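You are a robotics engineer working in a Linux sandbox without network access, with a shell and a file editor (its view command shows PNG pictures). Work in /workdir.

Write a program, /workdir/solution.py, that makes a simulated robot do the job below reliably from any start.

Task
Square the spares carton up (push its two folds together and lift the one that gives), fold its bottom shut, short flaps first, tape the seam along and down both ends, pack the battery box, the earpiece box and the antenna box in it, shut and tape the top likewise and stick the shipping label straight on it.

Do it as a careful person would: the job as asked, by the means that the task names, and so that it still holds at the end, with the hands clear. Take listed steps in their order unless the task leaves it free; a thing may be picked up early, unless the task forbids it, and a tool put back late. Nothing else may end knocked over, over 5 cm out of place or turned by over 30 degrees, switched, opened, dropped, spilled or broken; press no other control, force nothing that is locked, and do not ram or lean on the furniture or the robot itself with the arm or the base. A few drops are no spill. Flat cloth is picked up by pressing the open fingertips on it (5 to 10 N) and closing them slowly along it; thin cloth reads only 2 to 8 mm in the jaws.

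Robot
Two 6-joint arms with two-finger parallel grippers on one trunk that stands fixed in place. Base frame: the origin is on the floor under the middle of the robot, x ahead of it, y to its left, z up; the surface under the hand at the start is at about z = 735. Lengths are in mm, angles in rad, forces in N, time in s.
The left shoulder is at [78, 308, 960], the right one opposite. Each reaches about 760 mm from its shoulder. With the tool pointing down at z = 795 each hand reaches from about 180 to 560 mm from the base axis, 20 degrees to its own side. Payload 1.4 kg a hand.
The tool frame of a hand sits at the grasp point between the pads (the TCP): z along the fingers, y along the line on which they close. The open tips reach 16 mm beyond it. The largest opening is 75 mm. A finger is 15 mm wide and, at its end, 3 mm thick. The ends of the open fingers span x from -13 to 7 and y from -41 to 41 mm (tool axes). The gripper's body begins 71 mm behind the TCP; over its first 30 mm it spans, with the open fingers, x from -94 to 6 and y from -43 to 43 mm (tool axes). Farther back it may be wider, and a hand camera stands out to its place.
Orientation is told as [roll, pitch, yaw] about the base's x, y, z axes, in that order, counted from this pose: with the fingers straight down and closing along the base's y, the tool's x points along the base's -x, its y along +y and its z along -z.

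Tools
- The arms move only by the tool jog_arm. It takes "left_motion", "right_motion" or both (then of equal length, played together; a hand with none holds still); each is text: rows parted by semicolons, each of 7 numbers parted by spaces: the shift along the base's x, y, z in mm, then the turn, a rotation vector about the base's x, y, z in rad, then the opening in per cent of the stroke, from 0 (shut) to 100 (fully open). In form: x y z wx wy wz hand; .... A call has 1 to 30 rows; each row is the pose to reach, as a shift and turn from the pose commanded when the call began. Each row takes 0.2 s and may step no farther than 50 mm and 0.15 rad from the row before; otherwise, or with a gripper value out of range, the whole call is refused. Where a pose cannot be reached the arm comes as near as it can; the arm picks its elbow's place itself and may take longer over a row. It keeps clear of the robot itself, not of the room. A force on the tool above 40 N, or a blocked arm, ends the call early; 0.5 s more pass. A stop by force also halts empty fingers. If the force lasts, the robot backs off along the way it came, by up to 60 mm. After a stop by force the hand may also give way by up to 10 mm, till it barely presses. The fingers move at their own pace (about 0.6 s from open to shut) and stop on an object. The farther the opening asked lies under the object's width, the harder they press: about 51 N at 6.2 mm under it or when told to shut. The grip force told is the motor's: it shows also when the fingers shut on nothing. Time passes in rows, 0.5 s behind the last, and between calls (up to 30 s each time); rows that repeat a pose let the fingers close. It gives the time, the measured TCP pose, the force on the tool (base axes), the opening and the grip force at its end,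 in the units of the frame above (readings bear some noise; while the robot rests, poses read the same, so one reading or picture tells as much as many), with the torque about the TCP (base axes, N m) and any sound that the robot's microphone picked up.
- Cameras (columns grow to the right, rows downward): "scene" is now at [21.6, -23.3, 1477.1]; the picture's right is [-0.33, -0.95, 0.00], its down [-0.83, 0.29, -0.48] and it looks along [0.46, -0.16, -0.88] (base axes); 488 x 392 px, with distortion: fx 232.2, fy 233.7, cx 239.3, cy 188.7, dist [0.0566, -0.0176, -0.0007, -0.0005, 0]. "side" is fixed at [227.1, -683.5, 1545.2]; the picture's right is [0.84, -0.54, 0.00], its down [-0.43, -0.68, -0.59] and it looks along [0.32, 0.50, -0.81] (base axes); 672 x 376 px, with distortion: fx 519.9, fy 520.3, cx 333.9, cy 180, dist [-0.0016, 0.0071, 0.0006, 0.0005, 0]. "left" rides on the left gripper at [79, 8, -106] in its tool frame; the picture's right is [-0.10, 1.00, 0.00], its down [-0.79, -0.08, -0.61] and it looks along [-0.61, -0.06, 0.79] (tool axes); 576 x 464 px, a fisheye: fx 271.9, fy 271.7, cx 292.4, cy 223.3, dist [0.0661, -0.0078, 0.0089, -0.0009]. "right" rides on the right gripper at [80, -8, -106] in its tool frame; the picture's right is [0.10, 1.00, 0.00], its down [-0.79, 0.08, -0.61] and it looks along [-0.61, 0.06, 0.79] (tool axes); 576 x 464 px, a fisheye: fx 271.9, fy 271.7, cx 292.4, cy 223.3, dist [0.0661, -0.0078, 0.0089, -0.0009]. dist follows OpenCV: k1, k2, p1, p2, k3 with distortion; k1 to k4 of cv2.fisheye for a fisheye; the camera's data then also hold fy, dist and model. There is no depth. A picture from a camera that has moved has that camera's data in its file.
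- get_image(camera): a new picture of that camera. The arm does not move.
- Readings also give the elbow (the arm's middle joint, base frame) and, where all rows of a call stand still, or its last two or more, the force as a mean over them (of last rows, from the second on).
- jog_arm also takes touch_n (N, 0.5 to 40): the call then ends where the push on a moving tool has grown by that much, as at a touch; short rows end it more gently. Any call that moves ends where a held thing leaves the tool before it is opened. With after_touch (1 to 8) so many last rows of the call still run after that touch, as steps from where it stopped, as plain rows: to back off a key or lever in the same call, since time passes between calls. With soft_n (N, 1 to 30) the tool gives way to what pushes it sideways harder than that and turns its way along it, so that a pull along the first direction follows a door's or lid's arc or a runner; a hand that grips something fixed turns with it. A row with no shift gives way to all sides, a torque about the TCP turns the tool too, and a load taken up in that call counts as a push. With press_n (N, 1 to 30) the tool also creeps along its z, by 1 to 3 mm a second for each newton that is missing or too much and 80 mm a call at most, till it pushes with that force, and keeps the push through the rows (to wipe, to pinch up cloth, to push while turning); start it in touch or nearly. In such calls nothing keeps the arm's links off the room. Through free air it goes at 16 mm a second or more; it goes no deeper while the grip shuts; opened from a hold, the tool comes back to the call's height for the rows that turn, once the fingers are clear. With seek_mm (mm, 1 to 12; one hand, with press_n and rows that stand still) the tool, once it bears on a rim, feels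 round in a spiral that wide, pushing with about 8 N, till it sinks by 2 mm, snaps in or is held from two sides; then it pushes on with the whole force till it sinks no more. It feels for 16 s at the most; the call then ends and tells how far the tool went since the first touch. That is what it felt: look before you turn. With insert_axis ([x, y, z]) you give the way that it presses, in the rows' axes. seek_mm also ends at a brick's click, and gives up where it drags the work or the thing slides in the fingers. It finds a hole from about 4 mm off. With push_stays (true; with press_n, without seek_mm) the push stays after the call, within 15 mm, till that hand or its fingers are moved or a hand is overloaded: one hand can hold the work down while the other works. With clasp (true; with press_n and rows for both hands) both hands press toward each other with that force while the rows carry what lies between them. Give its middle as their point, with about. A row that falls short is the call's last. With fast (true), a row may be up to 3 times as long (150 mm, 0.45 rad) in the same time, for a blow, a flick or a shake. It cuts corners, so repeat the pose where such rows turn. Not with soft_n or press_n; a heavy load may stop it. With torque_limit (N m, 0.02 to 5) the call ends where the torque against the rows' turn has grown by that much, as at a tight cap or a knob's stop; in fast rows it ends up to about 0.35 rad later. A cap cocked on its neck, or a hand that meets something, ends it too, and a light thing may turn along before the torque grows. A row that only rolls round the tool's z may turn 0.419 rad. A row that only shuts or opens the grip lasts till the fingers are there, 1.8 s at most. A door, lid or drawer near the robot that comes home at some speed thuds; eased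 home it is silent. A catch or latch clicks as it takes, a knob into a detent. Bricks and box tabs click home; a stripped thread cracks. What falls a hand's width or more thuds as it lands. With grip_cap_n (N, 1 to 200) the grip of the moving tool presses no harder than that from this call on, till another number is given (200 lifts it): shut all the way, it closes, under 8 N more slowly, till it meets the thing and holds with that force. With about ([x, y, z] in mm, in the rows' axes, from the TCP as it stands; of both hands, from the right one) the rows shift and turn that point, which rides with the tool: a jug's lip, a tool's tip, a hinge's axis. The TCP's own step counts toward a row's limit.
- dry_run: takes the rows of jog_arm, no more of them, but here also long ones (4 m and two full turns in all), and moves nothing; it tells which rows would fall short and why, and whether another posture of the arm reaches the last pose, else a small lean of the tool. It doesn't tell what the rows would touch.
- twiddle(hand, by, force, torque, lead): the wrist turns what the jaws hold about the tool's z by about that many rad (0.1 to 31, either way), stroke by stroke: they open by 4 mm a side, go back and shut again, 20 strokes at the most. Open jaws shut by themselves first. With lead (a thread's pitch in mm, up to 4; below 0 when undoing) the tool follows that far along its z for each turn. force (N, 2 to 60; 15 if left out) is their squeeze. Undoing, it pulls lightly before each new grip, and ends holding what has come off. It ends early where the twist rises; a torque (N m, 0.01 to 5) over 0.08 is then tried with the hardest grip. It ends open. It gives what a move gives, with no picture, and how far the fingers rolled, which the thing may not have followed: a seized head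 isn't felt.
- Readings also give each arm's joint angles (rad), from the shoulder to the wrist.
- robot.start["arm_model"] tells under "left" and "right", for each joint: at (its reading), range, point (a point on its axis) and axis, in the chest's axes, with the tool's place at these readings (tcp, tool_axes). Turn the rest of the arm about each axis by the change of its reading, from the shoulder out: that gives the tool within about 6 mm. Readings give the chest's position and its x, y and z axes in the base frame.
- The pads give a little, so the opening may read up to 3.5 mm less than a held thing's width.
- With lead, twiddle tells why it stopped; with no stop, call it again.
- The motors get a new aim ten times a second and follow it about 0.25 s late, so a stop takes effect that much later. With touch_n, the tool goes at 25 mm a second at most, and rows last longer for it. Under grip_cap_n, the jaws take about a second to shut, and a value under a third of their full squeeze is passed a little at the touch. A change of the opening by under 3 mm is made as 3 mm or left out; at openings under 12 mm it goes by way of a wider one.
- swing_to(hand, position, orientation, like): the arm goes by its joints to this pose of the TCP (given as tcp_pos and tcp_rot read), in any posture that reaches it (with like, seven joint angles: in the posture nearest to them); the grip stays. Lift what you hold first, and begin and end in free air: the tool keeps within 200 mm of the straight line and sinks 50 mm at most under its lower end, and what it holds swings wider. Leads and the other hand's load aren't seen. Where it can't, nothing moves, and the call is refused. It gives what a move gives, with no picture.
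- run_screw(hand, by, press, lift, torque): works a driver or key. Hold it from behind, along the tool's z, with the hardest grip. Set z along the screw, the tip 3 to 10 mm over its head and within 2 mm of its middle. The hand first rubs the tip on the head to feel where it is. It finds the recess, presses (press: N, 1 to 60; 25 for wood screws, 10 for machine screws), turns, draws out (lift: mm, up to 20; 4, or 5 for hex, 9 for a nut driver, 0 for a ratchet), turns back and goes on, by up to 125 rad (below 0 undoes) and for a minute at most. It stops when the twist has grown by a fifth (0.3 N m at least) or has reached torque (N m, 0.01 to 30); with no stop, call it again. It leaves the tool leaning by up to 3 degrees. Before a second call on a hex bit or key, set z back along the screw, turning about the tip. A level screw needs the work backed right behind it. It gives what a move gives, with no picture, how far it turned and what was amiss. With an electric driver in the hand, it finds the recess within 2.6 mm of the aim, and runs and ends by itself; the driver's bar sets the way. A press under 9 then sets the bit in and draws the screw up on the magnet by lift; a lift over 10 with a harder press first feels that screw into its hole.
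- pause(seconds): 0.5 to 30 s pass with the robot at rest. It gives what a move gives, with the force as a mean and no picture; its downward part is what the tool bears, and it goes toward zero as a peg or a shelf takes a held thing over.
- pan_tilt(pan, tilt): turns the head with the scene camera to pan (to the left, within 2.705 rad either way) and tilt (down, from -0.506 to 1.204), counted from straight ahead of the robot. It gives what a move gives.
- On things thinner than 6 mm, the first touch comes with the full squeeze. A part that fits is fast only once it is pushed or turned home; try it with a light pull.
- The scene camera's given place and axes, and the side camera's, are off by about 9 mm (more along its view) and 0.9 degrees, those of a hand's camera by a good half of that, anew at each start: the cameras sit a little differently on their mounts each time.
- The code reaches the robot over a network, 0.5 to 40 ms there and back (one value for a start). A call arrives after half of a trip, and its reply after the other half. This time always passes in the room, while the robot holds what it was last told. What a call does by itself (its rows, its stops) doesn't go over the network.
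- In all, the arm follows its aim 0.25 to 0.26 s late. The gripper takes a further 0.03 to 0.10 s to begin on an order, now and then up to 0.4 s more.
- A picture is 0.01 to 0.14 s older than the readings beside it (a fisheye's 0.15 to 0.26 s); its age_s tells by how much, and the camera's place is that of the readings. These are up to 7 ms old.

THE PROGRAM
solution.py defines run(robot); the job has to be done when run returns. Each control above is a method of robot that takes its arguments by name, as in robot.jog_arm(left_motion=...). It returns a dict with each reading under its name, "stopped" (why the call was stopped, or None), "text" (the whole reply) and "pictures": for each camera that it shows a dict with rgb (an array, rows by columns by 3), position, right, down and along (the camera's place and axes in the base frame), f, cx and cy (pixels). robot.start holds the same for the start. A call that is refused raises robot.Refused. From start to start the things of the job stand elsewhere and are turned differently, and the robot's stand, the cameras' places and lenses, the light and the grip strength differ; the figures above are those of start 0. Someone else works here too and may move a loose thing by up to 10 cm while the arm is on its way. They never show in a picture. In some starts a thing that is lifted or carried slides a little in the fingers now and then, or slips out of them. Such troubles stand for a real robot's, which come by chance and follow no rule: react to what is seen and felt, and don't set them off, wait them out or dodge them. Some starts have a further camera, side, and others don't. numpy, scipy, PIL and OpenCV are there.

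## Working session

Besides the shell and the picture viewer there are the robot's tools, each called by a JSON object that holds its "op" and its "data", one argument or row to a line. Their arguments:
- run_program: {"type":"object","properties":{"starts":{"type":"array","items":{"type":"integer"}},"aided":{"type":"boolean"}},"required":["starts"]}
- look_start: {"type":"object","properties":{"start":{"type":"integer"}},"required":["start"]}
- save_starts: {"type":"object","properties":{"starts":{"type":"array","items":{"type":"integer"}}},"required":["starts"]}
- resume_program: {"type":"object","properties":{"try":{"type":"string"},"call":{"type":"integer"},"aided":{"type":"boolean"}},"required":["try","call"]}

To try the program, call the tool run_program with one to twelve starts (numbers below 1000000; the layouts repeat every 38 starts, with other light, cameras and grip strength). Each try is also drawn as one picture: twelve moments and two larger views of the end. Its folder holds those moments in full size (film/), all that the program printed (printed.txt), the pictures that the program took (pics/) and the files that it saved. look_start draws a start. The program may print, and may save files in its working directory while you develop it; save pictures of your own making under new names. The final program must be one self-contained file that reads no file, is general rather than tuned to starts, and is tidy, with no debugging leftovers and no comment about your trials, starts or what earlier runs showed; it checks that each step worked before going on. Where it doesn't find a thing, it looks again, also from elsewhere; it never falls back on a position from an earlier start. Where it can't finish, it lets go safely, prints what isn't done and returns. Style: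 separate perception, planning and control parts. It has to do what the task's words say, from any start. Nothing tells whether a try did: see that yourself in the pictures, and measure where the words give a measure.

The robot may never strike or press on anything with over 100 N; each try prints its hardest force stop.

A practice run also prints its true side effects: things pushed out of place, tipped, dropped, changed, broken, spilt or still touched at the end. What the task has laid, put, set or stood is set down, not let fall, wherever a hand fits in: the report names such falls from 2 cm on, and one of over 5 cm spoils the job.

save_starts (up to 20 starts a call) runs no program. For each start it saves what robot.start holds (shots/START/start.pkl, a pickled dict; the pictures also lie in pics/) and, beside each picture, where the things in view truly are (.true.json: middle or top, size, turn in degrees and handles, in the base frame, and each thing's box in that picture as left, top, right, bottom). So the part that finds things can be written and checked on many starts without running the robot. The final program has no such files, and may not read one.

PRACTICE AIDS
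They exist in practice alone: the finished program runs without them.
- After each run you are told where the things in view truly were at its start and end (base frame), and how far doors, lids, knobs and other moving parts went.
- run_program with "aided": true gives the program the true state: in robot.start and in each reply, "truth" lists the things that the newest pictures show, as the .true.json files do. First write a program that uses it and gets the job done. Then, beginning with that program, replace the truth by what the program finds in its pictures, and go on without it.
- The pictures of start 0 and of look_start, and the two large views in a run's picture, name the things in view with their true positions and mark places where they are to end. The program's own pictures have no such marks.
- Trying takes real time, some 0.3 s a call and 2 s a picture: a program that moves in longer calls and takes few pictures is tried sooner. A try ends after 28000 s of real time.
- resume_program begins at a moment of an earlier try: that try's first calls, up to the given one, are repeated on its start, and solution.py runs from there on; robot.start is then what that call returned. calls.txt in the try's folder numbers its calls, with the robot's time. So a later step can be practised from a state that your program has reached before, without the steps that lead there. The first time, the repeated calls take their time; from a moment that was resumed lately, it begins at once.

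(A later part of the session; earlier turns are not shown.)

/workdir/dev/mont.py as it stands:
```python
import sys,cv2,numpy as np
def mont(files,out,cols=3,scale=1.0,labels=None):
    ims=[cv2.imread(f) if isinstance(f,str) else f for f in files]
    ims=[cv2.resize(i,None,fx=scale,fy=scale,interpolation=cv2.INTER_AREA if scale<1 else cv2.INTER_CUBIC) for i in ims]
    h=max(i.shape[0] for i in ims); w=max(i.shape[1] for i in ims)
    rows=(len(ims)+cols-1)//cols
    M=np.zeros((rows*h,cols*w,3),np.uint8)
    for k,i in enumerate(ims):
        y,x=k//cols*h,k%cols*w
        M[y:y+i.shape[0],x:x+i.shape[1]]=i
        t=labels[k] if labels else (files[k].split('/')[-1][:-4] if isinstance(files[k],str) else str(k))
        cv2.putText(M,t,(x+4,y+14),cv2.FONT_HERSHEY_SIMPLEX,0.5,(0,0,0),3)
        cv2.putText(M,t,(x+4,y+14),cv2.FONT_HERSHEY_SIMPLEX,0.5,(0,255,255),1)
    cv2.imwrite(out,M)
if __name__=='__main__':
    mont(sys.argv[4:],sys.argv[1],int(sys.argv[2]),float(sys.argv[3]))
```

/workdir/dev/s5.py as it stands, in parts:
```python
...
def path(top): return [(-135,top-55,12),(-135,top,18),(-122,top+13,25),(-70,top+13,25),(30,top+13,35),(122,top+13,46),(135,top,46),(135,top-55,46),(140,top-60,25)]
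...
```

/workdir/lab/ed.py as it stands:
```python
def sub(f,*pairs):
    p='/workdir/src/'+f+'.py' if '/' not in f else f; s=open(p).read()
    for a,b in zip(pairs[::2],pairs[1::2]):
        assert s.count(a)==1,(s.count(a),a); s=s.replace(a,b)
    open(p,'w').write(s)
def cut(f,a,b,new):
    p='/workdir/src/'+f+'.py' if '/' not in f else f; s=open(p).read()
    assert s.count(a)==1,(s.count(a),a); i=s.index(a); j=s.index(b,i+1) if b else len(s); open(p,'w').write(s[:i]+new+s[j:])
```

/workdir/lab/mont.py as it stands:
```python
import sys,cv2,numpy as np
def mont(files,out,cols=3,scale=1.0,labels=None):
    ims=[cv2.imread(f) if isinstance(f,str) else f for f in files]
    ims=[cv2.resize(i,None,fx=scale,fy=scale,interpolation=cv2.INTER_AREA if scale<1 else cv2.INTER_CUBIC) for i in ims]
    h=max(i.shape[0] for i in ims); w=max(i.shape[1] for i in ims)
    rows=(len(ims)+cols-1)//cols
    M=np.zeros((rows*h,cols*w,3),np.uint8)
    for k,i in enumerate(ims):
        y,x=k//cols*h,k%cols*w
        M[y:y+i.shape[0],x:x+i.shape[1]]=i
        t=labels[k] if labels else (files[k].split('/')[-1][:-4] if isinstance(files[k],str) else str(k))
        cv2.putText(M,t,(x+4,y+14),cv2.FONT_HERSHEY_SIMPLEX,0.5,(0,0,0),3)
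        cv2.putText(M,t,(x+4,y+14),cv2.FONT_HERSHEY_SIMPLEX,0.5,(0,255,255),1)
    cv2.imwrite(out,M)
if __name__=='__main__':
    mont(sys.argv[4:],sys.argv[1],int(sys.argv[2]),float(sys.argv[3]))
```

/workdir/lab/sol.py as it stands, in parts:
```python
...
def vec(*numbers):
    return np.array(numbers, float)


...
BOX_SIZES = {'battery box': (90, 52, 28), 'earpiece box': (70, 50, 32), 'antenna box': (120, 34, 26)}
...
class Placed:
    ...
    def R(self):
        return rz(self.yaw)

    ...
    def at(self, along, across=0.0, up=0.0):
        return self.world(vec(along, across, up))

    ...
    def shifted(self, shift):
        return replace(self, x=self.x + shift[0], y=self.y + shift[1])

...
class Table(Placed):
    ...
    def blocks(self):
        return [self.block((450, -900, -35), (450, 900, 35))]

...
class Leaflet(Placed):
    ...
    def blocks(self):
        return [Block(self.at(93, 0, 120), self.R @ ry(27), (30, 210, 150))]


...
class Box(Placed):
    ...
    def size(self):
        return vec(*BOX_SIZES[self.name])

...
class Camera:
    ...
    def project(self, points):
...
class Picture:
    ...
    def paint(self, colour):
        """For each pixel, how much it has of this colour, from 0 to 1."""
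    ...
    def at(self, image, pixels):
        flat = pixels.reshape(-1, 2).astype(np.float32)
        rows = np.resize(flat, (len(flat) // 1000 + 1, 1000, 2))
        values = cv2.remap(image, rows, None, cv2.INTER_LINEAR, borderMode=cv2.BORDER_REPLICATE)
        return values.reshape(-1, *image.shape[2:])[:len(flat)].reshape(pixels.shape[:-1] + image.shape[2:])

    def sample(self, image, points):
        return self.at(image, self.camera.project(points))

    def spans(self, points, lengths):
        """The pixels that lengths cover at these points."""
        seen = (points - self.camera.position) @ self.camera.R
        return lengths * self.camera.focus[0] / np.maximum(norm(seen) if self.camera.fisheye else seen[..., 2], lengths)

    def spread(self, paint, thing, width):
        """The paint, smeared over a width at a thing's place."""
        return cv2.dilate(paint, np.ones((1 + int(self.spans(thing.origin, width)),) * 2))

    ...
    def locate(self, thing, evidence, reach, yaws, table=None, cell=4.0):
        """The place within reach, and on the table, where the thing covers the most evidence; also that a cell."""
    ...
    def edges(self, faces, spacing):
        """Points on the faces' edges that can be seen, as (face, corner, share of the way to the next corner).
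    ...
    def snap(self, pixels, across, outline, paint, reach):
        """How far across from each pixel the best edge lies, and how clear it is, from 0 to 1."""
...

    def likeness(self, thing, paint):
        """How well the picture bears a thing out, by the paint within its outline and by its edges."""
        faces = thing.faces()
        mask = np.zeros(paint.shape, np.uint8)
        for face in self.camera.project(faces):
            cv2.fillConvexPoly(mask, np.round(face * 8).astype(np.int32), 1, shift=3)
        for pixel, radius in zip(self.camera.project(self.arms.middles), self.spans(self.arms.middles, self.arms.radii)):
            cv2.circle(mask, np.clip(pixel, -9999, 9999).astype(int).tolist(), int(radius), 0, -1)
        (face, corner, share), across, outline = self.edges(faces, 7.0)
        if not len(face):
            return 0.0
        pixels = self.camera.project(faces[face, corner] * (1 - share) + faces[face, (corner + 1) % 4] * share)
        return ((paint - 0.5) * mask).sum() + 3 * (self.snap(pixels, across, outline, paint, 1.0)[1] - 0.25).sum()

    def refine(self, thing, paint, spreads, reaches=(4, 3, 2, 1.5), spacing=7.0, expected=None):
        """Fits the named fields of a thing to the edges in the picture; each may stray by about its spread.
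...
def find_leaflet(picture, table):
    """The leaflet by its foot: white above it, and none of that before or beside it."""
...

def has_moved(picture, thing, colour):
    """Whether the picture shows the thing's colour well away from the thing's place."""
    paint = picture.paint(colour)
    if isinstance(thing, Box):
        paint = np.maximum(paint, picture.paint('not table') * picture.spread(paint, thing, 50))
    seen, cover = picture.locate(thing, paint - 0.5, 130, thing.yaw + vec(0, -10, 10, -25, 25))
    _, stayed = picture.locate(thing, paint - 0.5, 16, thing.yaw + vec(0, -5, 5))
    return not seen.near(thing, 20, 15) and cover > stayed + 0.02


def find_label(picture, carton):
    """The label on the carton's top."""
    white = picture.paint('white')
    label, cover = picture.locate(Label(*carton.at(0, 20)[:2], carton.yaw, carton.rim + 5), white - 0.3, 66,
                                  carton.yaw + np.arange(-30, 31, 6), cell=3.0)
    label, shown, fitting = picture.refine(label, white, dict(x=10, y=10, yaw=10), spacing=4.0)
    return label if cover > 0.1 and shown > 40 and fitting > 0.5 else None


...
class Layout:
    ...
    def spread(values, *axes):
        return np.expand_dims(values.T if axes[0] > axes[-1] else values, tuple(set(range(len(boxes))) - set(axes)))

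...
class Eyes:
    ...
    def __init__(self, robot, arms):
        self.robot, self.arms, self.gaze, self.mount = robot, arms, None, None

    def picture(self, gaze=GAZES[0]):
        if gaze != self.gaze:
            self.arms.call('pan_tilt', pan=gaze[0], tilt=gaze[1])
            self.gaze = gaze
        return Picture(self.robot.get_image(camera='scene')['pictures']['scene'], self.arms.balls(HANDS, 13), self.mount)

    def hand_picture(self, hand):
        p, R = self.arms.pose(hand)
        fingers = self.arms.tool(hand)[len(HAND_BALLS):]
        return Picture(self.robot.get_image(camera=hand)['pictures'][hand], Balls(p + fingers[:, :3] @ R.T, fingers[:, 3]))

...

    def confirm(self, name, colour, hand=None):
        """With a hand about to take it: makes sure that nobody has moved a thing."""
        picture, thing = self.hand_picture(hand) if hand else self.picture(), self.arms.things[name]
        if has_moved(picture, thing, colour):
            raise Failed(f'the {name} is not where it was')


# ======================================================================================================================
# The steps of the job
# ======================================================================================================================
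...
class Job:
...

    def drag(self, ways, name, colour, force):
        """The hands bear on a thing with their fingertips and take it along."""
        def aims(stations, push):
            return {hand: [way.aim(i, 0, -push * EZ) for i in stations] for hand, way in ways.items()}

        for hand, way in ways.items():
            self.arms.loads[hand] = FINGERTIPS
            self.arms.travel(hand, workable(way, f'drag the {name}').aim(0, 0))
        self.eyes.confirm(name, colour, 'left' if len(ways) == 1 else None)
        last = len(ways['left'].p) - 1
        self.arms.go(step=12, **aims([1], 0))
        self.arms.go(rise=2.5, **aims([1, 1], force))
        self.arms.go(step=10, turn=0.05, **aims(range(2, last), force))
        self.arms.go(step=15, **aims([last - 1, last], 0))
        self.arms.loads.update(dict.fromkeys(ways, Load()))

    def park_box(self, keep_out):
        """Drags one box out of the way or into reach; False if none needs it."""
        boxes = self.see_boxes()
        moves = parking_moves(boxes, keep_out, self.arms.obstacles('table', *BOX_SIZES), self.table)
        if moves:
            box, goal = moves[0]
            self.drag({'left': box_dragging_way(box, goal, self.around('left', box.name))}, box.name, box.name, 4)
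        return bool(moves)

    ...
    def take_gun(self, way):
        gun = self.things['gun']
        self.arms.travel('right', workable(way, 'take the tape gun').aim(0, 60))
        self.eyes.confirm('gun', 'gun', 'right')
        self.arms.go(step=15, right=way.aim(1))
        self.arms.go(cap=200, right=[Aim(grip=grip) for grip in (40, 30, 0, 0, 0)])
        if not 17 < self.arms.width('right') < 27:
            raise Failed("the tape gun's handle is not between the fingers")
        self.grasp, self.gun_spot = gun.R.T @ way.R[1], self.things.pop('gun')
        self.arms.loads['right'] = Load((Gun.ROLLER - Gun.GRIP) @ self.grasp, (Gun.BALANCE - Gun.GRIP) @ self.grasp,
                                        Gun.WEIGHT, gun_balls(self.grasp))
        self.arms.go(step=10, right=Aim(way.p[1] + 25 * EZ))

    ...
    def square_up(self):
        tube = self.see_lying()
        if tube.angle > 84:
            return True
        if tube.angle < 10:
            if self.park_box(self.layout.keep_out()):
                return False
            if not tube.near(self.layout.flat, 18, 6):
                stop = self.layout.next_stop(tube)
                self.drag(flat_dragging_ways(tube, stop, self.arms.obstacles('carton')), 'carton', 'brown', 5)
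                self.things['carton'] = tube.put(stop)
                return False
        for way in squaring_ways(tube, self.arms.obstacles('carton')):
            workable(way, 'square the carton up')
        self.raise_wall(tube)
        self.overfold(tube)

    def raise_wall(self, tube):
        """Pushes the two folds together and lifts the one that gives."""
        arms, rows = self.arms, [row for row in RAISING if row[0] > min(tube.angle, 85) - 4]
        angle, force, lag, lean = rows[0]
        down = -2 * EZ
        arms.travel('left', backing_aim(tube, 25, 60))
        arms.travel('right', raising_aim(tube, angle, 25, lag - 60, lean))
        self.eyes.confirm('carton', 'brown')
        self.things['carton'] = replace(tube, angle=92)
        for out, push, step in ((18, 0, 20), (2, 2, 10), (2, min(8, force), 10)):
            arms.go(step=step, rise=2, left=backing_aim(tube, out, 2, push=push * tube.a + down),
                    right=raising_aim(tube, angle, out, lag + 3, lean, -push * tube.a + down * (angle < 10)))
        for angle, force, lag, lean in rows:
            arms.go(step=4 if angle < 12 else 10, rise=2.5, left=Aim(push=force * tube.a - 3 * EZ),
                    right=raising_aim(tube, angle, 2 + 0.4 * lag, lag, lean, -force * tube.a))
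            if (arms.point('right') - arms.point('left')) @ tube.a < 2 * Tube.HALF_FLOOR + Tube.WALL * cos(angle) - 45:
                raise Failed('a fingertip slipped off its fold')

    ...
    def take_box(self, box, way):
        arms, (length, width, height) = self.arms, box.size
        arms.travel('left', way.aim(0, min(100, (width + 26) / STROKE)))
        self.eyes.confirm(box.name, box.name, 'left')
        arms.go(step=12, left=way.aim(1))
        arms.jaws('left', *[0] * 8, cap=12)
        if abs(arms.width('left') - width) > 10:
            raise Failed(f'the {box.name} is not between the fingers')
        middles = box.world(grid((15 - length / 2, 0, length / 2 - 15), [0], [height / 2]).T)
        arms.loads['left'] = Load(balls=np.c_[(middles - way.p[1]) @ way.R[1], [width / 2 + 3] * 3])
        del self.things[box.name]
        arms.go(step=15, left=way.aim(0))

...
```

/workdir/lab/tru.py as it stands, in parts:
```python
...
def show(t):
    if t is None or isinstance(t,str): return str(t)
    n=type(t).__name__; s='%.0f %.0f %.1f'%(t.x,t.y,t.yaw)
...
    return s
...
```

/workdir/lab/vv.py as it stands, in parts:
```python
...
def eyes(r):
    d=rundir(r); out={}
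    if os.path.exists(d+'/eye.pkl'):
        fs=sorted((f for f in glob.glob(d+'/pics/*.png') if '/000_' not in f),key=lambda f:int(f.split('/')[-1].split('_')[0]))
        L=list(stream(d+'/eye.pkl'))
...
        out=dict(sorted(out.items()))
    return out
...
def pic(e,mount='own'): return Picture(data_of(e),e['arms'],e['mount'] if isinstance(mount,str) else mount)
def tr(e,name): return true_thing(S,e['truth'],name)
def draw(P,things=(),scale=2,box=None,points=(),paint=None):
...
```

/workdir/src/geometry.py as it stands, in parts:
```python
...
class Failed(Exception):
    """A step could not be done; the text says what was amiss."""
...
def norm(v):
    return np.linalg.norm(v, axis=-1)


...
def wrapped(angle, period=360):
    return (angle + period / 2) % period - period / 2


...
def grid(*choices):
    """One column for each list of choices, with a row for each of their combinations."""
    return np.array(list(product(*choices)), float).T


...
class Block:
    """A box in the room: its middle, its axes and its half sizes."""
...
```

```bash
cd /workdir; cat lab/build.py lab/hook.py lab/extras.py lab/lg.sh lab/ed.py lab/vv.py lab/tru.py; ls lab; ls | head -50
```

```text
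"""python3 lab/build.py [final|dev] [TRY CALL]  -> lab/sol.py and solution.py"""
import sys,re,os
parts='geometry things perception planning control eyes job'.split()
text='\n\n'.join(re.sub(r'^from (%s) import \*\n'%'|'.join(parts),'',open(f'/workdir/src/{p}.py').read(),flags=re.M).strip('\n')+'\n' for p in parts)
open('/workdir/lab/sol.py','w').write(text)
a=sys.argv[1:]
if a and a[0]=='final': open('/workdir/solution.py','w').write(text)
elif a and a[0]=='dev':
    open('/workdir/solution.py','w').write(f"import sys\nsys.path.insert(0,'/workdir/lab')\nimport hook\nOPT=dict({','.join(a[1:])})\ndef run(robot): hook.run(robot,**OPT)\n")
print(len(text.split('\n')),'lines;',sum(len(l)>120 for l in text.split('\n')),'long')
import pickle,os,sys,time,traceback,glob,io,numpy as np
import sol as S
from tru import *
np.set_printoptions(precision=1,suppress=True,linewidth=200)
_f=None
def log(*a):
    global _f
    if _f is None: _f=open('log.txt','a')
    print(*a,file=_f,flush=True)
KNOWN=('stops so far','stopped','text','t','truth','pictures','chest position','chest axes','head pan, tilt')
def caller():
    f=sys._getframe(2); names=[]
    while f:
        if type(f.f_locals.get('self')).__name__ in('Job','Taping') and f.f_code.co_name not in('repeat','<lambda>'): names.append(f.f_code.co_name)
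        f=f.f_back
    return '<'.join(names[:2])
class Spy:
    def __init__(s,robot):
        s._r=robot; s.start=robot.start; s.Refused=robot.Refused; s.n=0; s.T={}; s.all={}; s.hist=open('hist.pkl','ab'); s.said=''; s.job=None; s.t=0; s.heard=''
        s._t(robot.start)
    def _t(s,r):
        if r.get('truth'): s.T={t['name']:t for t in r['truth']}; s.all.update(s.T)
    def __getattr__(s,name):
        f=getattr(s._r,name)
        def g(**kw):
            s.n+=1; who=caller()
            try: r=f(**kw)
            except s.Refused as e:
                log('#%d %s REFUSED %s'%(s.n,name,e)); raise
            s._t(r); s.t=r.get('t',s.t)
            pickle.dump((s.n,name,kw,{k:v for k,v in r.items() if k not in('pictures','text')},who),s.hist); s.hist.flush()
            if name=='get_image': log('#%d'%s.n,who,'pic',kw['camera']); return r
            if name=='pan_tilt': return r
            hs=[h for h in S.HANDS if h+'_motion' in kw or kw.get('hand')==h]
            ex={k:v for k,v in r.items() if k not in KNOWN and not any(k==h+x for h in S.HANDS for x in('_tcp_pos','_tcp_rot','_wrist_force','_torque','_width','_grip_force','_joint angles','_elbow','_mean force'," joints allow a turn about the tool's z of"))}
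            now=show(true_carton(S,s.T)) if s.T else ''
            log('#%d t%.0f'%(s.n,s.t),who,name if name!='jog_arm' else '',*['%s%s F%s w%.1f'%(h[0].upper(),np.array(r[h+'_tcp_pos']).round().astype(int),np.array(r[h+'_wrist_force']).round().astype(int),r[h+'_width']) for h in hs],'STOP '+str(r['stopped']) if r.get('stopped') else '',ex or '','| '+now if now!=s.said else '')
            s.said=now
            return r
        return g
class P(pickle.Pickler):
    def persistent_id(s,o): return 'robot' if isinstance(o,Spy) else None
def records(run,robot=None):
    class U(pickle.Unpickler):
        def persistent_load(s,k): return robot
    f=open(glob.glob('/workdir/runs/'+run+'*')[0]+'/keep.pkl','rb')
    while True:
        try: yield U(f).load()
        except EOFError: return
S.Job0=S.Job
class Stop(BaseException): pass
def run(robot,resume=None,upto=99,extra=None,fallback=True,fine=None,turns=999):
    spy=Spy(robot); first=0; t0=time.time()
    if resume:
        n,first,job=[k for k in records(resume[0],spy) if k[0]==resume[1]][-1]; spy.n=n
        if 'left_tcp_pos' in robot.start: job.arms.state=robot.start
    else: job=S.Job(spy)
    spy.job=job; eyes=open('eye.pkl','ab')
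    said=[]
    def say(*a):
        log('!!',*a); said.append(a[0][:40])
        if len(said)<4: print('#%d'%spy.n,' '.join(a)[:90])
        if said[-3:]==[said[-1]]*3: raise Stop
    S.print=say
    find,picture,hand_picture=S.Eyes.find,S.Eyes.picture,S.Eyes.hand_picture
    def find2(s,name,*a,**k):
        try: t=find(s,name,*a,**k)
        except S.Failed:
            t=true_thing(S,spy.all,name)
            if not fallback or t is None or isinstance(t,str): raise
            if isinstance(t,S.Carton): t=S.replace(t,skew=0,**{f:getattr(s.arms.things[name],f,0) for f in S.SIDES if getattr(t,f)==-99})
            s.arms.things[name]=t; log('!! FALLBACK',name)
        log('   SEE',name,show(t),'| true',show(true_thing(S,spy.T,name))); return t
    def keep(f,cam):
        def g(s,*a,**k):
            p=f(s,*a,**k); pickle.dump(dict(n=spy.n,cam=cam or a[0],who=caller(),arms=p.arms,mount=None if cam is None else s.mount,things=dict(s.arms.things),truth=spy.T,
               state={k:v for k,v in s.arms.state.items() if k not in('pictures','text','truth')},grasp=job.grasp),eyes); eyes.flush(); return p
        return g
    S.Eyes.find,S.Eyes.picture,S.Eyes.hand_picture=find2,keep(picture,'scene'),keep(hand_picture,None)
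    import extras; extras.patch(S,spy,job,log)
    if fine: extras.fine(S,spy,log,*fine)
    count=[0]
    if extra: return getattr(extras,extra)(S,spy,job,log)
    plan=job.plan; keepf=open('keep.pkl','ab')
    def wrap(i,what,step):
        def g():
            count[0]+=1
            if i>upto or count[0]>turns: raise Stop
            P(keepf).dump((spy.n,i,job)); keepf.flush()
            log('== %d %s @%d t%.0f cpu%.0f real%.0f'%(i,what,spy.n,spy.t,time.process_time(),time.time()-t0)); return step()
        return g
    steps=[(what,wrap(i,what,step),turns) for i,(what,step,turns) in enumerate(plan())][first:]
    S.Job.plan=lambda s:steps
    class J:
        def __new__(c,r): return job
    S.Job=J
    job.__class__=S.Job0; S.Job0.__qualname__='Job0'
    try: S.run(spy)
    except Stop: pass
    except Exception: log(traceback.format_exc()); print(traceback.format_exc()[-700:])
    if robot.__class__.__name__!='Fake': robot.pan_tilt(pan=2.6,tilt=0)
    log('== END @%d t%.0f cpu%.0f real%.0f'%(spy.n,spy.t,time.process_time(),time.time()-t0))
from tru import *
def patch(S,spy,job,log):
    def find_roller(picture,carton,expected):
        K=true_carton(S,spy.T); g=gun_pose(S,spy.T,carton)
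        if g is None: return expected
        log('   ROLLER read',carton.local(expected),'true',*g)
        seen=carton.world(g[0])
        return seen+(carton.origin-K.origin)*[1,1,0] if isinstance(K,S.Carton) else seen
    S.find_roller=find_roller
    move=S.Taping.move
    def move2(s,*a,**k):
        move(s,*a,**k); K=true_carton(S,spy.T); g=gun_pose(S,spy.T,K if isinstance(K,S.Carton) else s.carton)
        log('      aim',a[-1],'read',s.roller().round(),'F',(s.arms.force('right')@s.carton.R).round(),'true',*([x.round() for x in g] if g else []))
    S.Taping.move=move2
def fine(S,spy,log,who,cam=None):
    """split the go calls of a Job method into one call an aim"""
    import sys
    go=S.Arms.go
    def go2(s,step=25.0,turn=0.1,rise=4.0,cap=None,**hands):
        if sys._getframe(1).f_code.co_name not in who: return go(s,step,turn,rise,cap,**hands)
        ways={h:[w] if isinstance(w,S.Aim) else list(w) for h,w in hands.items()}
        for i in range(max(map(len,ways.values()))):
            go(s,step,turn,rise,cap,**{h:w[min(i,len(w)-1)] for h,w in ways.items()})
            if cam: spy.job.eyes.picture() if cam=='scene' else spy.job.eyes.hand_picture(cam)
    S.Arms.go=go2
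#!/bin/bash
# lg.sh RUN[/START] [from] [to] : log without pictures
r=${1%%/*}; s='*'; [[ $1 == */* ]] && s=${1##*/}
awk -v a=${2:-0} -v b=${3:-99999} '/^#[0-9]/{n=substr($1,2)+0} n>=a&&n<=b' /workdir/runs/$(printf %03d $((10#$r)))_start$s/log.txt | grep -v " pic \|see_boxes  \|^#[0-9]* t[0-9]* see_[a-z<_]*  [LR]" | sed 's/  */ /g; s/\[ /[/g; s/ w0.0//g; s/<[a-z_]* / /' | cut -c1-${W:-150}
def sub(f,*pairs):
    p='/workdir/src/'+f+'.py' if '/' not in f else f; s=open(p).read()
    for a,b in zip(pairs[::2],pairs[1::2]):
        assert s.count(a)==1,(s.count(a),a); s=s.replace(a,b)
    open(p,'w').write(s)
def cut(f,a,b,new):
    p='/workdir/src/'+f+'.py' if '/' not in f else f; s=open(p).read()
    assert s.count(a)==1,(s.count(a),a); i=s.index(a); j=s.index(b,i+1) if b else len(s); open(p,'w').write(s[:i]+new+s[j:])
"""viewing runs"""
import sys,glob,json,pickle,os,io
sys.path.insert(0,'/workdir/lab')
import sol as S
from sol import *
from tru import *
from mont import mont
np.set_printoptions(precision=1,suppress=True,linewidth=200)
def rundir(r):
    a,*b=str(r).split('/'); return glob.glob('/workdir/runs/%03d_start%s'%(int(a),b[0] if b else '*'))[0]
def stream(f):
    f=open(f,'rb')
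    while True:
        try: yield pickle.load(f)
        except EOFError: return
def eyes(r):
    d=rundir(r); out={}
    if os.path.exists(d+'/eye.pkl'):
        fs=sorted((f for f in glob.glob(d+'/pics/*.png') if '/000_' not in f),key=lambda f:int(f.split('/')[-1].split('_')[0]))
        L=list(stream(d+'/eye.pkl'))
        for e,f in zip(L[::-1],fs[::-1]): e['file']=f[:-3]; e['id']='%s:%d'%(r,e['n']); out[e['n']]=e
        out=dict(sorted(out.items()))
    return out
def data_of(e):
    f=e['file']; j=json.load(open(f+'json')); j['rgb']=cv2.imread(f+'png')[...,::-1].copy(); return j
def pic(e,mount='own'): return Picture(data_of(e),e['arms'],e['mount'] if isinstance(mount,str) else mount)
def tr(e,name): return true_thing(S,e['truth'],name)
def draw(P,things=(),scale=2,box=None,points=(),paint=None):
    im=P.rgb.astype(np.uint8)[...,::-1] if paint is None else np.dstack([(255*np.clip(paint,0,1)).astype(np.uint8)]*3)
    im=cv2.resize(im,None,fx=scale,fy=scale,interpolation=cv2.INTER_CUBIC)
    dot=lambda p,c,r=4:cv2.circle(im,tuple((((p+.5)*scale-.5)*4).round().astype(int).tolist()),r,c,-1,cv2.LINE_AA,2)
    for t in things:
        if t is None or isinstance(t,str): continue
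        F=t.faces(); (f,c,s),ac,ol=P.edges(F,7.); px=P.camera.project(F[f,c]*(1-s)+F[f,(c+1)%4]*s)
        for p,o in zip(px,ol): dot(p,(0,255,0) if o else (255,255,0))
    for p in points: dot(P.camera.project(np.array(p)),(255,0,255),6)
    if box is not None:
        if len(box)==2:
            c=P.camera.project(np.array(box[0])); r=box[1]; box=(c[0]-r,c[1]-r,c[0]+r,c[1]+r)
        x0,y0,x1,y1=[int(max(v,0)*scale) for v in box]; im=im[y0:y1,x0:x1]
    return im
def shot(i,cam='scene'):
    st=pickle.load(open(f'/workdir/shots/{i}/start.pkl','rb')); return st['pictures'][cam],st
if __name__=='__main__':
    E=eyes(sys.argv[1]); ns=[int(x) for x in sys.argv[4:]]
    mont([draw(pic(E[n]),[t for k,t in E[n]['things'].items()],float(sys.argv[3])) for n in ns],'/tmp/v.png',int(sys.argv[2]),1,['%d %s'%(n,E[n]['who']) for n in ns])
def arms_of(st):
    A=Arms.__new__(Arms); A.state=st; A.loads=dict.fromkeys(HANDS,Load()); return A.balls(HANDS,13)
"""truth -> my things"""
import numpy as np
def true_carton(S,T):
    c=T.get('spares carton')
    if not c: return None
    if c['tilt']<25:
        ang=next((T[k]['now'] for k in('spares carton left wall','spares carton right wall') if k in T),-1)
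        return S.Tube(*c['centre'][:2],c['yaw'],ang)
    if c['tilt']<80: return 'tilt %d w %s'%(c['tilt'],[T[k]['now'] for k in('spares carton left wall','spares carton right wall') if k in T][:1])
    p=np.array(c['centre']); yaw=S.wrapped(c['yaw']+45,180)-45; b=S.rz(yaw)[:,1]
    bw=T.get('spares carton back wall')
    if bw: mid=(p+bw['centre'])/2
    else:
        o=[np.array(t.get('pivot',t.get('centre'))) for k,t in T.items() if k.startswith('spares carton ') and 'flap' in k and 'front' not in k]
        if not o: return 'wall %s %s'%(c['centre'],c['yaw'])
        mid=p+b*86.5*np.sign((np.mean(o,0)-p)@b)
    K=S.Carton(mid[0],mid[1],yaw,S.RIM_BOTTOM_UP if p[2]>830 else S.RIM_UPRIGHT,0,-99,-99,-99,-99); f={}
    for k,t in T.items():
        if k.startswith('spares carton ') and 'flap' in k and 'pivot' in t and t['pivot'][2]>p[2]+20:
            l=K.local(np.array(t['pivot'])); f[max(S.SIDES,key=lambda s:S.SIDES[s]@(l/[123,88,1]))]=t['now']
    sk=next((T[k]['now'] for k in('spares carton left wall','spares carton right wall') if k in T),90)
    return S.replace(K,skew=sk-90,**f)
def true_thing(S,T,name):
    if name=='carton': return true_carton(S,T)
    k={'gun':'red tape gun','feeder':'shipping label','label':'shipping label'}.get(name,name); t=T.get(k)
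    if not t or 'centre' not in t: return None
    x,y,z=t['centre']; yaw=t.get('yaw',0)
    if name=='gun': return S.Gun(x,y,yaw)
    if name=='feeder': return S.Feeder(x,y,S.wrapped(yaw+90))
    if name=='label': return S.Label(x,y,S.wrapped(yaw+90),z)
    if name=='leaflet': return S.Leaflet(x-96,y,yaw+90)
    if name in S.BOX_SIZES: return S.Box(x,y,yaw,name,z-S.BOX_SIZES[name][2]/2)
def show(t):
    if t is None or isinstance(t,str): return str(t)
    n=type(t).__name__; s='%.0f %.0f %.1f'%(t.x,t.y,t.yaw)
    if n=='Tube': s+=' <%.1f'%t.angle
    if n=='Carton': s+=' %s sk%.1f LRFB %s'%('B' if t.rim>900 else 'U',t.skew,' '.join('?' if v==-99 else '%.0f'%v for v in(t.left,t.right,t.front,t.back)))
    return s
def gun_pose(S,T,K):
    """true roller place in carton axes and (lean, tau, psi)"""
    from scipy.optimize import least_squares
    t=T.get('red tape gun')
    if not t or 'handles' not in t: return None
    c=K.local(np.array(t['centre'])); h=(np.array(t['handles'][0])-t['centre'])@K.R
    Gof=lambda x:S.rz(x[2])@S.rx(x[1])@np.column_stack([(S.sin(x[0]),0,-S.cos(x[0])),(S.cos(x[0]),0,S.sin(x[0])),(0,-1,0)])
    def res(x):
        G=Gof(x); return np.r_[(G@[-93,-17,0]-h)/.4,(90-abs(x[1])-t['tilt'])/.3,S.wrapped(S.heading(G[:,0])+K.yaw-t['yaw'])/.3]
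    x=min((least_squares(res,(35,k,0)) for k in(-3,3)),key=lambda r:r.cost).x
    return c+Gof(x)@S.Gun.ROLLER,x
__pycache__
build.py
crop.py
ed.py
extras.py
fake.py
hook.py
lay.py
lg.sh
mont.py
sol.py
tru.py
vv.py
dev
lab
pics
runs
shots
solution.py
src
start0
v
```

```bash
cd /workdir; export OMP_NUM_THREADS=1; ls runs | tail -12; cat > /tmp/a.py <<'E'
import sys; sys.path.insert(0,'/workdir/lab')
from vv import *
for r in ['78']+['82/%d'%i for i in (0,1,2,3,18,27)]:
  for n,e in eyes(r).items():
    if e['cam']=='scene': continue
    P=pic(e); tip=vec(*e['state'][e['cam']+'_tcp_pos'])
    name='gun' if e['cam']=='right' else min(BOX_SIZES,key=lambda k:norm(e['things'][k].origin-tip))
    t=e['things'][name]; paint=P.paint(name)
    seen,cover=P.locate(t,paint-0.4,130,t.yaw+vec(0,-10,10,-25,25))
    _,st=P.locate(t,paint-0.4,24,t.yaw+vec(0,-8,8))
    out=[]
    for d in ((50,0),(-50,0),(0,50),(0,-50),(90,0),(-90,0)):
        u=t.shifted(d); _,s2=P.locate(u,paint-0.4,24,t.yaw+vec(0,-8,8)); out.append(cover-s2)
    print(e['id'],name[:4],(seen.xy-t.xy).round(),seen.yaw-t.yaw,'%.2f %.2f'%(cover,st),np.round(np.array(out)*100))
E
python3 /tmp/a.py | awk 'NR%2==1' | head -40
```

```text
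075_start14
077_start14
078_start14
079_start14
080_start14
081_start14
082_start0
082_start1
082_start18
082_start2
082_start27
082_start3
78:21 gun [12. -8.] 0.0 0.39 0.39 [ 2. 12. 23.  7. 14. 27.]
78:46 batt [-104.  124.] 0.0 0.00 -0.10 [19. 19.  8. 20. 28. 28.]
82/0:40 earp [  4. -20.] -10.0 0.08 0.09 [15.  3. 28.  2. 43. 16.]
82/0:62 batt [-20. 128.] 0.0 -0.00 -0.11 [18. 23. 26. 14. 25. 31.]
82/0:82 batt [-24. 128.] 0.0 -0.01 -0.11 [17. 23. 26. 14. 24. 31.]
82/0:102 batt [-28. 128.] 0.0 -0.01 -0.10 [17. 22. 26. 13. 24. 30.]
82/0:122 batt [-24. 128.] 0.0 -0.00 -0.11 [17. 23. 26. 14. 24. 31.]
82/0:142 batt [-28. 128.] 0.0 -0.00 -0.11 [17. 23. 25. 14. 24. 31.]
82/0:162 batt [-28. 128.] 0.0 -0.01 -0.12 [18. 23. 26. 14. 25. 30.]
82/0:182 batt [-24. 128.] 0.0 -0.01 -0.11 [17. 23. 26. 14. 23. 31.]
82/0:202 batt [-32. 128.] -10.0 -0.02 -0.10 [16. 21. 26. 12. 22. 29.]
82/1:21 gun [0. 0.] 0.0 0.38 0.37 [ 8.  4. 20. 12. 22. 20.]
82/1:45 batt [-124.  116.] 25.0 0.00 -0.18 [26. 26. 28. 19. 35. 30.]
82/1:65 batt [-112.  104.] 25.0 0.00 -0.18 [26. 26. 27. 18. 35. 30.]
82/1:85 batt [-128.  100.] 25.0 0.00 -0.18 [25. 26. 28. 18. 34. 31.]
82/1:105 batt [-104.  124.] 0.0 0.00 -0.18 [26. 26. 27. 18. 34. 30.]
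82/1:125 batt [-128.  108.] 25.0 0.00 -0.18 [26. 26. 26. 18. 35. 30.]
82/1:145 batt [-128.  112.] 10.0 0.00 -0.18 [25. 26. 27. 18. 34. 30.]
82/1:165 batt [-116.  108.] 25.0 0.00 -0.18 [26. 26. 27. 18. 35. 30.]
82/1:185 batt [-128.  104.] 25.0 0.00 -0.18 [26. 26. 28. 18. 34. 30.]
82/1:205 batt [-128.  116.] 0.0 0.00 -0.18 [27. 26. 26. 18. 35. 30.]
82/2:62 ante [-8.  0.] 10.0 0.17 0.16 [25.  9. 13. 19. 42. 32.]
82/2:110 ante [-8. -4.] 10.0 0.19 0.18 [26. 11. 15. 18. 42. 33.]
82/2:158 ante [-8. -4.] 10.0 0.18 0.17 [24.  9. 14. 18. 41. 31.]
82/2:206 ante [-8.  4.] 10.0 0.18 0.16 [24. 10. 14. 21. 43. 32.]
82/2:254 ante [-12.   4.] 10.0 0.16 0.14 [24.  7. 13. 20. 41. 31.]
82/2:302 ante [-8.  0.] 10.0 0.17 0.16 [25.  9. 13. 19. 42. 32.]
82/2:350 ante [-8.  0.] 10.0 0.18 0.16 [25. 10. 14. 20. 42. 32.]
82/2:398 ante [-12.  -4.] 10.0 0.16 0.14 [26.  7. 14. 18. 42. 31.]
82/2:446 ante [-12.  -4.] 10.0 0.16 0.15 [26.  6. 14. 17. 42. 29.]
82/27:21 gun [  8. -12.] 0.0 0.40 0.40 [ 1.  8. 21.  5. 13. 25.]
82/27:46 earp [0. 8.] 10.0 0.02 0.03 [12. 14. -1. 15. 30. 36.]
```

```bash
cd /workdir; export OMP_NUM_THREADS=1 PYTHONPATH=lab; python3 - <<'E'
from ed import *
cut('perception','def has_moved','def find_label','''def has_moved(picture, thing, colour):
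    """Whether much of the thing's colour lies well outside its outline, or hardly any within."""
    paint, mask = picture.paint(colour) > 0.6, picture.silhouette(thing)
    near, far = ((paint * picture.spread(mask, thing, width)).sum() for width in (40, 240))
    return near < 0.85 * far or near < 0.03 * mask.sum()


''')
cut('perception','    def likeness','        (face, corner, share), across','''    def silhouette(self, thing):
        """The pixels that a thing covers where no arm hides it."""
        mask, balls = np.zeros(self.light.shape, np.uint8), self.arms
        for face in self.camera.project(thing.faces()):
            cv2.fillConvexPoly(mask, np.round(face * 8).astype(np.int32), 1, shift=3)
        for pixel, radius in zip(self.camera.project(balls.middles), self.spans(balls.middles, balls.radii)):
            cv2.circle(mask, np.clip(pixel, -9999, 9999).astype(int).tolist(), int(radius), 0, -1)
        return mask

    def likeness(self, thing, paint):
        """How well the picture bears a thing out, by the paint within its outline and by its edges."""
        faces, mask = thing.faces(), self.silhouette(thing)
''')
cut('eyes','    def confirm',None,'''    def confirm(self, name, colour, hand=None):
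        """With a hand about to take it: makes sure that nobody has moved a thing, unless a new look has shown that."""
        thing, doubted = self.arms.things[name], self.doubted.pop(name, None)
        if doubted and doubted.near(thing, 15, 10):
            return
        if has_moved(self.hand_picture(hand) if hand else self.picture(), thing, colour):
            self.doubted[name] = thing
            raise Failed(f'the {name} is not where it was')
''')
sub('eyes',"robot, arms, None, None","robot, arms, None, None\n        self.doubted = {}")
E
python3 lab/build.py; cat > /tmp/a.py <<'E'
import sys; sys.path.insert(0,'/workdir/lab')
from vv import *
def f(P,thing,colour):
    paint, mask = P.paint(colour) > 0.6, P.silhouette(thing)
    near, far = ((paint * P.spread(mask, thing, width)).sum() for width in (40, 240))
    return near/(far+1),near/(mask.sum()+1)
for r in ['78']+['82/%d'%i for i in (0,1,2,3,18,27)]:
  done=set()
  for n,e in eyes(r).items():
    if e['cam']=='scene':
        if not e['who'].startswith(('drag','raise')): continue
        name,col='carton','brown'
    else:
        tip=vec(*e['state'][e['cam']+'_tcp_pos'])
        name=col='gun' if e['cam']=='right' else min(BOX_SIZES,key=lambda k:norm(e['things'][k].origin-tip))
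    if (name,e['who']) in done: continue
    done.add((name,e['who'])); P=pic(e); t=e['things'][name]
    print(e['id'],name[:4],'%.2f %.2f'%f(P,t,col),np.round([100*f(P,t.shifted(d),col)[0] for d in ((50,0),(-50,0),(0,50),(0,-50),(90,0),(-90,0))]))
E
python3 /tmp/a.py
```

```text
2258 lines; 23 longTraceback (most recent call last):
  File "/tmp/a.py", line 2, in <module>
    from vv import *
  File "/workdir/lab/vv.py", line 4, in <module>
    import sol as S
  File "/workdir/lab/sol.py", line 10, in <module>
    import cv2
ModuleNotFoundError: No module named 'cv2'
```

```bash
cd /workdir; export OMP_NUM_THREADS=1; echo $PYTHONPATH; cp lab/ed.py /tmp/ed.py; python3 /tmp/a.py
```

```text
78:21 gun 1.00 1.08 [92. 96. 37. 72. 65. 82.]
78:35 earp 1.00 0.49 [39. 66. 99. 24.  4. 15.]
78:46 batt 1.00 0.35 [ 59.  82. 100.  47.  31.  34.]
78:58 cart 0.89 1.02 [77. 87. 91. 79. 62. 80.]
78:84 cart 0.87 0.96 [76. 85. 88. 83. 64. 74.]
82/0:24 gun 0.99 1.11 [80. 98. 42. 63. 52. 89.]
82/0:40 earp 1.00 0.57 [46. 98. 21. 79.  3. 75.]
82/0:52 batt 1.00 0.17 [ 69.  53.  37. 100.  43.  27.]
82/1:21 gun 0.97 1.10 [84. 96. 44. 56. 55. 89.]
82/1:35 batt 1.00 0.16 [ 35.  83.  38. 100.  17.  64.]
82/2:36 gun 0.98 0.97 [87. 93. 45. 73. 50. 90.]
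82/2:62 ante 0.98 0.67 [65. 85. 99. 64. 21. 47.]
82/27:21 gun 0.98 1.19 [89. 90. 37. 75. 62. 81.]
82/27:35 batt 1.00 0.14 [ 71.  60.  31. 100.  40.   6.]
82/27:46 earp 1.00 0.50 [68. 61. 96. 49. 25.  2.]
82/27:58 cart 0.88 1.07 [76. 83. 90. 81. 60. 76.]
82/27:71 cart 0.88 0.97 [79. 85. 85. 88. 65. 76.]
```

```bash
cd /workdir; export OMP_NUM_THREADS=1 PYTHONPATH=$PYTHONPATH:lab; python3 - <<'E'
from ed import *
cut('perception','def has_moved','def find_label','''def has_moved(picture, thing, table):
    """Whether a thing lies well away from its place. Of a box, the colour tells enough."""
    if isinstance(thing, Box):
        block, = thing.blocks()
        paint = picture.paint(thing.name) > 0.6
        near, far = ((paint * picture.silhouette(Block(block.middle, block.R, block.half + (by, by, 0)).faces())).sum()
                     for by in (18, 120))
        return near <= 0.9 * far
    paint = picture.paint('gun' if isinstance(thing, Gun) else 'brown') - 0.5
    seen, cover = picture.locate(thing, paint, 120, thing.yaw + vec(0, -6, 6, -14, 14, -25, 25), table)
    return not seen.near(thing, 24, 10) and cover > picture.locate(thing, paint, 12, [thing.yaw])[1] + 0.01


''')
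sub('perception','''def silhouette(self, thing):
        """The pixels that a thing covers where no arm hides it."""''','''def silhouette(self, faces):
        """The pixels that faces cover where no arm hides them."""''',"self.camera.project(thing.faces()):\n            cv2.fill","self.camera.project(faces):\n            cv2.fill",
"faces, mask = thing.faces(), self.silhouette(thing)","faces = thing.faces()","((paint - 0.5) * mask).sum() + 3 * (self.snap(pixels, across, outline, paint, 1.0)[1] - 0.25).sum()",
"((paint - 0.5) * self.silhouette(faces)).sum() + 3 * (clear - 0.25).sum()","        return ((paint - 0.5) * self","        clear = self.snap(pixels, across, outline, paint, 1.0)[1]\n        return ((paint - 0.5) * self")
sub('eyes',"def confirm(self, name, colour, hand=None)","def confirm(self, name, hand=None)","thing, colour):","thing, self.arms.things['table']):")
sub('job',"def drag(self, ways, name, colour, force)","def drag(self, ways, name, force)","confirm(name, colour, ","confirm(name, ","box.name, box.name, 4)","box.name, 4)",
"confirm('gun', 'gun', 'right')","confirm('gun', 'right')","'carton', 'brown', 5)\n                self","'carton', 5)\n                self","confirm('carton', 'brown')","confirm('carton')","'carton', 'brown', 5)","'carton', 5)","confirm(box.name, box.name, 'left')","confirm(box.name, 'left')")
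E
python3 lab/build.py; cat > /tmp/a.py <<'E'
import sys; sys.path.insert(0,'/workdir/lab')
from vv import *
for r in ['78']+['82/%d'%i for i in (0,1,2,3,18,27)]:
  done=set()
  for n,e in eyes(r).items():
    if e['cam']=='scene':
        if not e['who'].startswith(('drag','raise')): continue
        name='carton'
    else:
        tip=vec(*e['state'][e['cam']+'_tcp_pos'])
        name='gun' if e['cam']=='right' else min(BOX_SIZES,key=lambda k:norm(e['things'][k].origin-tip))
    if (name,e['who']) in done: continue
    done.add((name,e['who'])); P=pic(e); t=e['things'][name]
    print(e['id'],name[:4],[int(has_moved(P,t.shifted(d),e['things']['table'])) for d in ((0,0),(45,0),(-45,0),(0,45),(0,-45),(90,0),(-90,0))])
E
python3 /tmp/a.py
cat > /tmp/b.py <<'E'
import sys; sys.path.insert(0,'/workdir/lab')
from vv import *
for r in ['78']+['82/%d'%i for i in (0,1,2,3,18,27)]:
  E=[e for e in eyes(r).values() if e['cam']=='scene' and e['mount'] is not None and 'table' in e['things']]
  e=E[0]; P=pic(e); T=e['things']['table']
  print(e['id'],'leaflet',show(find_leaflet(P,T)),'|',show(tr(e,'leaflet')),'table',show(T))
  for name in BOX_SIZES:
    guess=Box(T.x+190,T.y-190,0,name)
    hue, other = P.paint(name), P.paint('not table')
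    ev = hue + other * P.spread(hue, guess, 70) - 0.55
    box, cover = P.locate(guess, ev, 300, range(0, 180, 10), T)
    box, shown, fitting = P.refine(box, other, dict(x=10, y=10, yaw=10), spacing=4.0)
    t=tr(e,name); top=t.at(0,0,t.size[2])+grid(np.linspace(-.45,.45,9)*t.size[0],np.linspace(-.45,.45,5)*t.size[1],[0]).T@t.R.T
    q=np.stack([P.sample(c,top) for c in (P.red,P.yellow,P.light)],1); k=np.argsort(-np.hypot(q[:,0],q[:,1]))[:15]
    print('   ',name[:4],(box.xy-t.xy).round(),round(wrapped(box.yaw-t.yaw,180)),'%.2f %d %.2f'%(cover,shown,fitting),(100*np.median(q[k],0)).round())
E
python3 /tmp/b.py
```

```text
2265 lines; 23 long
78:21 gun [0, 1, 1, 1, 1, 1, 1]
78:35 earp [0, 1, 1, 0, 1, 1, 1]
78:46 batt [0, 1, 1, 0, 1, 1, 1]
78:58 cart [0, 1, 1, 1, 1, 1, 1]
78:84 cart [0, 1, 1, 1, 1, 1, 1]
82/0:24 gun [0, 1, 1, 1, 1, 1, 1]
82/0:40 earp [0, 1, 0, 1, 1, 1, 1]
82/0:52 batt [0, 1, 1, 1, 0, 1, 1]
82/1:21 gun [0, 1, 1, 1, 1, 1, 1]
82/1:35 batt [0, 1, 1, 1, 0, 1, 1]
82/2:36 gun [0, 1, 1, 1, 1, 1, 1]
82/2:62 ante [0, 1, 0, 1, 1, 1, 1]
82/27:21 gun [0, 1, 1, 1, 1, 1, 1]
82/27:35 batt [0, 1, 1, 1, 0, 1, 1]
82/27:46 earp [0, 1, 1, 0, 1, 1, 1]
82/27:58 cart [0, 1, 1, 1, 1, 1, 1]
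82/27:71 cart [0, 1, 1, 1, 1, 1, 1]
78:12 leaflet 741 -179 0.0 | None table 253 317 -0.0
    batt [1. 1.] -1 0.46 216 0.78 [-30. -49. -65.]
    earp [1. 1.] 0 0.54 202 0.87 [-46.  20. -41.]
    ante [ 1. -1.] 0 0.42 206 0.79 [ 11.  68. -15.]
82/0:12 leaflet 788 -276 -0.0 | None table 302 219 -0.0
    batt [-0.  2.] 0 0.51 232 0.94 [-29. -46. -52.]
    earp [0. 1.] 0 0.64 162 0.86 [-51.  20. -31.]
    ante [ 4. -2.] -13 0.25 256 0.45 [ 8. 67. -7.]
82/1:12 leaflet 720 -220 9.2 | None table 303 270 -0.0
    batt [1. 2.] 1 0.46 224 0.80 [-36. -52. -68.]
    earp [2. 2.] -1 0.66 192 0.85 [-54.  23. -38.]
    ante [2. 2.] 0 0.57 202 0.63 [ 14. 107. -25.]
82/2:12 leaflet 726 -244 2.2 | None table 301 218 0.0
    batt [-1.  2.] 2 0.42 222 0.93 [-25. -42. -47.]
    earp [-1.  1.] 2 0.36 192 0.95 [-28.   5.  -9.]
    ante [ 1. -4.] -12 0.10 240 0.49 [  9.  51. -10.]
82/3:12 leaflet 851 -292 4.6 | None table 404 219 -0.2
    batt [ 3. -1.] 0 0.50 226 0.69 [-25. -45. -68.]
    earp [ 4. -0.] 0 0.65 198 0.85 [-42.  15. -41.]
    ante [ 2. -5.] 4 0.47 246 0.50 [ 13.  72. -22.]
82/18:12 leaflet 725 -258 3.5 | None table 353 168 -0.1
    batt [2. 0.] 1 0.43 226 1.00 [-36. -51. -60.]
    earp [ 2. -0.] -1 0.57 156 0.95 [-31.  10. -28.]
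    ante [ 3. -0.] 0 0.51 206 0.53 [ 14.  91. -25.]
82/27:12 leaflet 692 -278 -0.1 | None table 203 218 -0.0
    batt [1. 1.] -1 0.52 222 0.77 [-30. -45. -60.]
    earp [1. 1.] 1 0.61 202 0.89 [-35.  13. -42.]
    ante [2. 1.] 0 0.25 260 0.65 [ 11.  63. -21.]
```

```bash
cd /workdir; export OMP_NUM_THREADS=1; cat > /tmp/b.py <<'E'
import sys; sys.path.insert(0,'/workdir/lab')
from vv import *
ims=[]
for r in ['82/%d'%i for i in (0,2,3,27)]:
  E=[e for e in eyes(r).values() if e['cam']=='scene' and e['mount'] is not None and 'table' in e['things']]
  e=E[0]; P=pic(e); t=tr(e,'antenna box')
  ims+=[draw(P,[t],4,(t.origin,30)),draw(P,[],4,(t.origin,30),paint=P.paint('not table')),draw(P,[],4,(t.origin,30),paint=P.paint('antenna box'))]
mont(ims,'/tmp/v.png',6,1)
E
python3 /tmp/b.py
```

```text
(no output)
```

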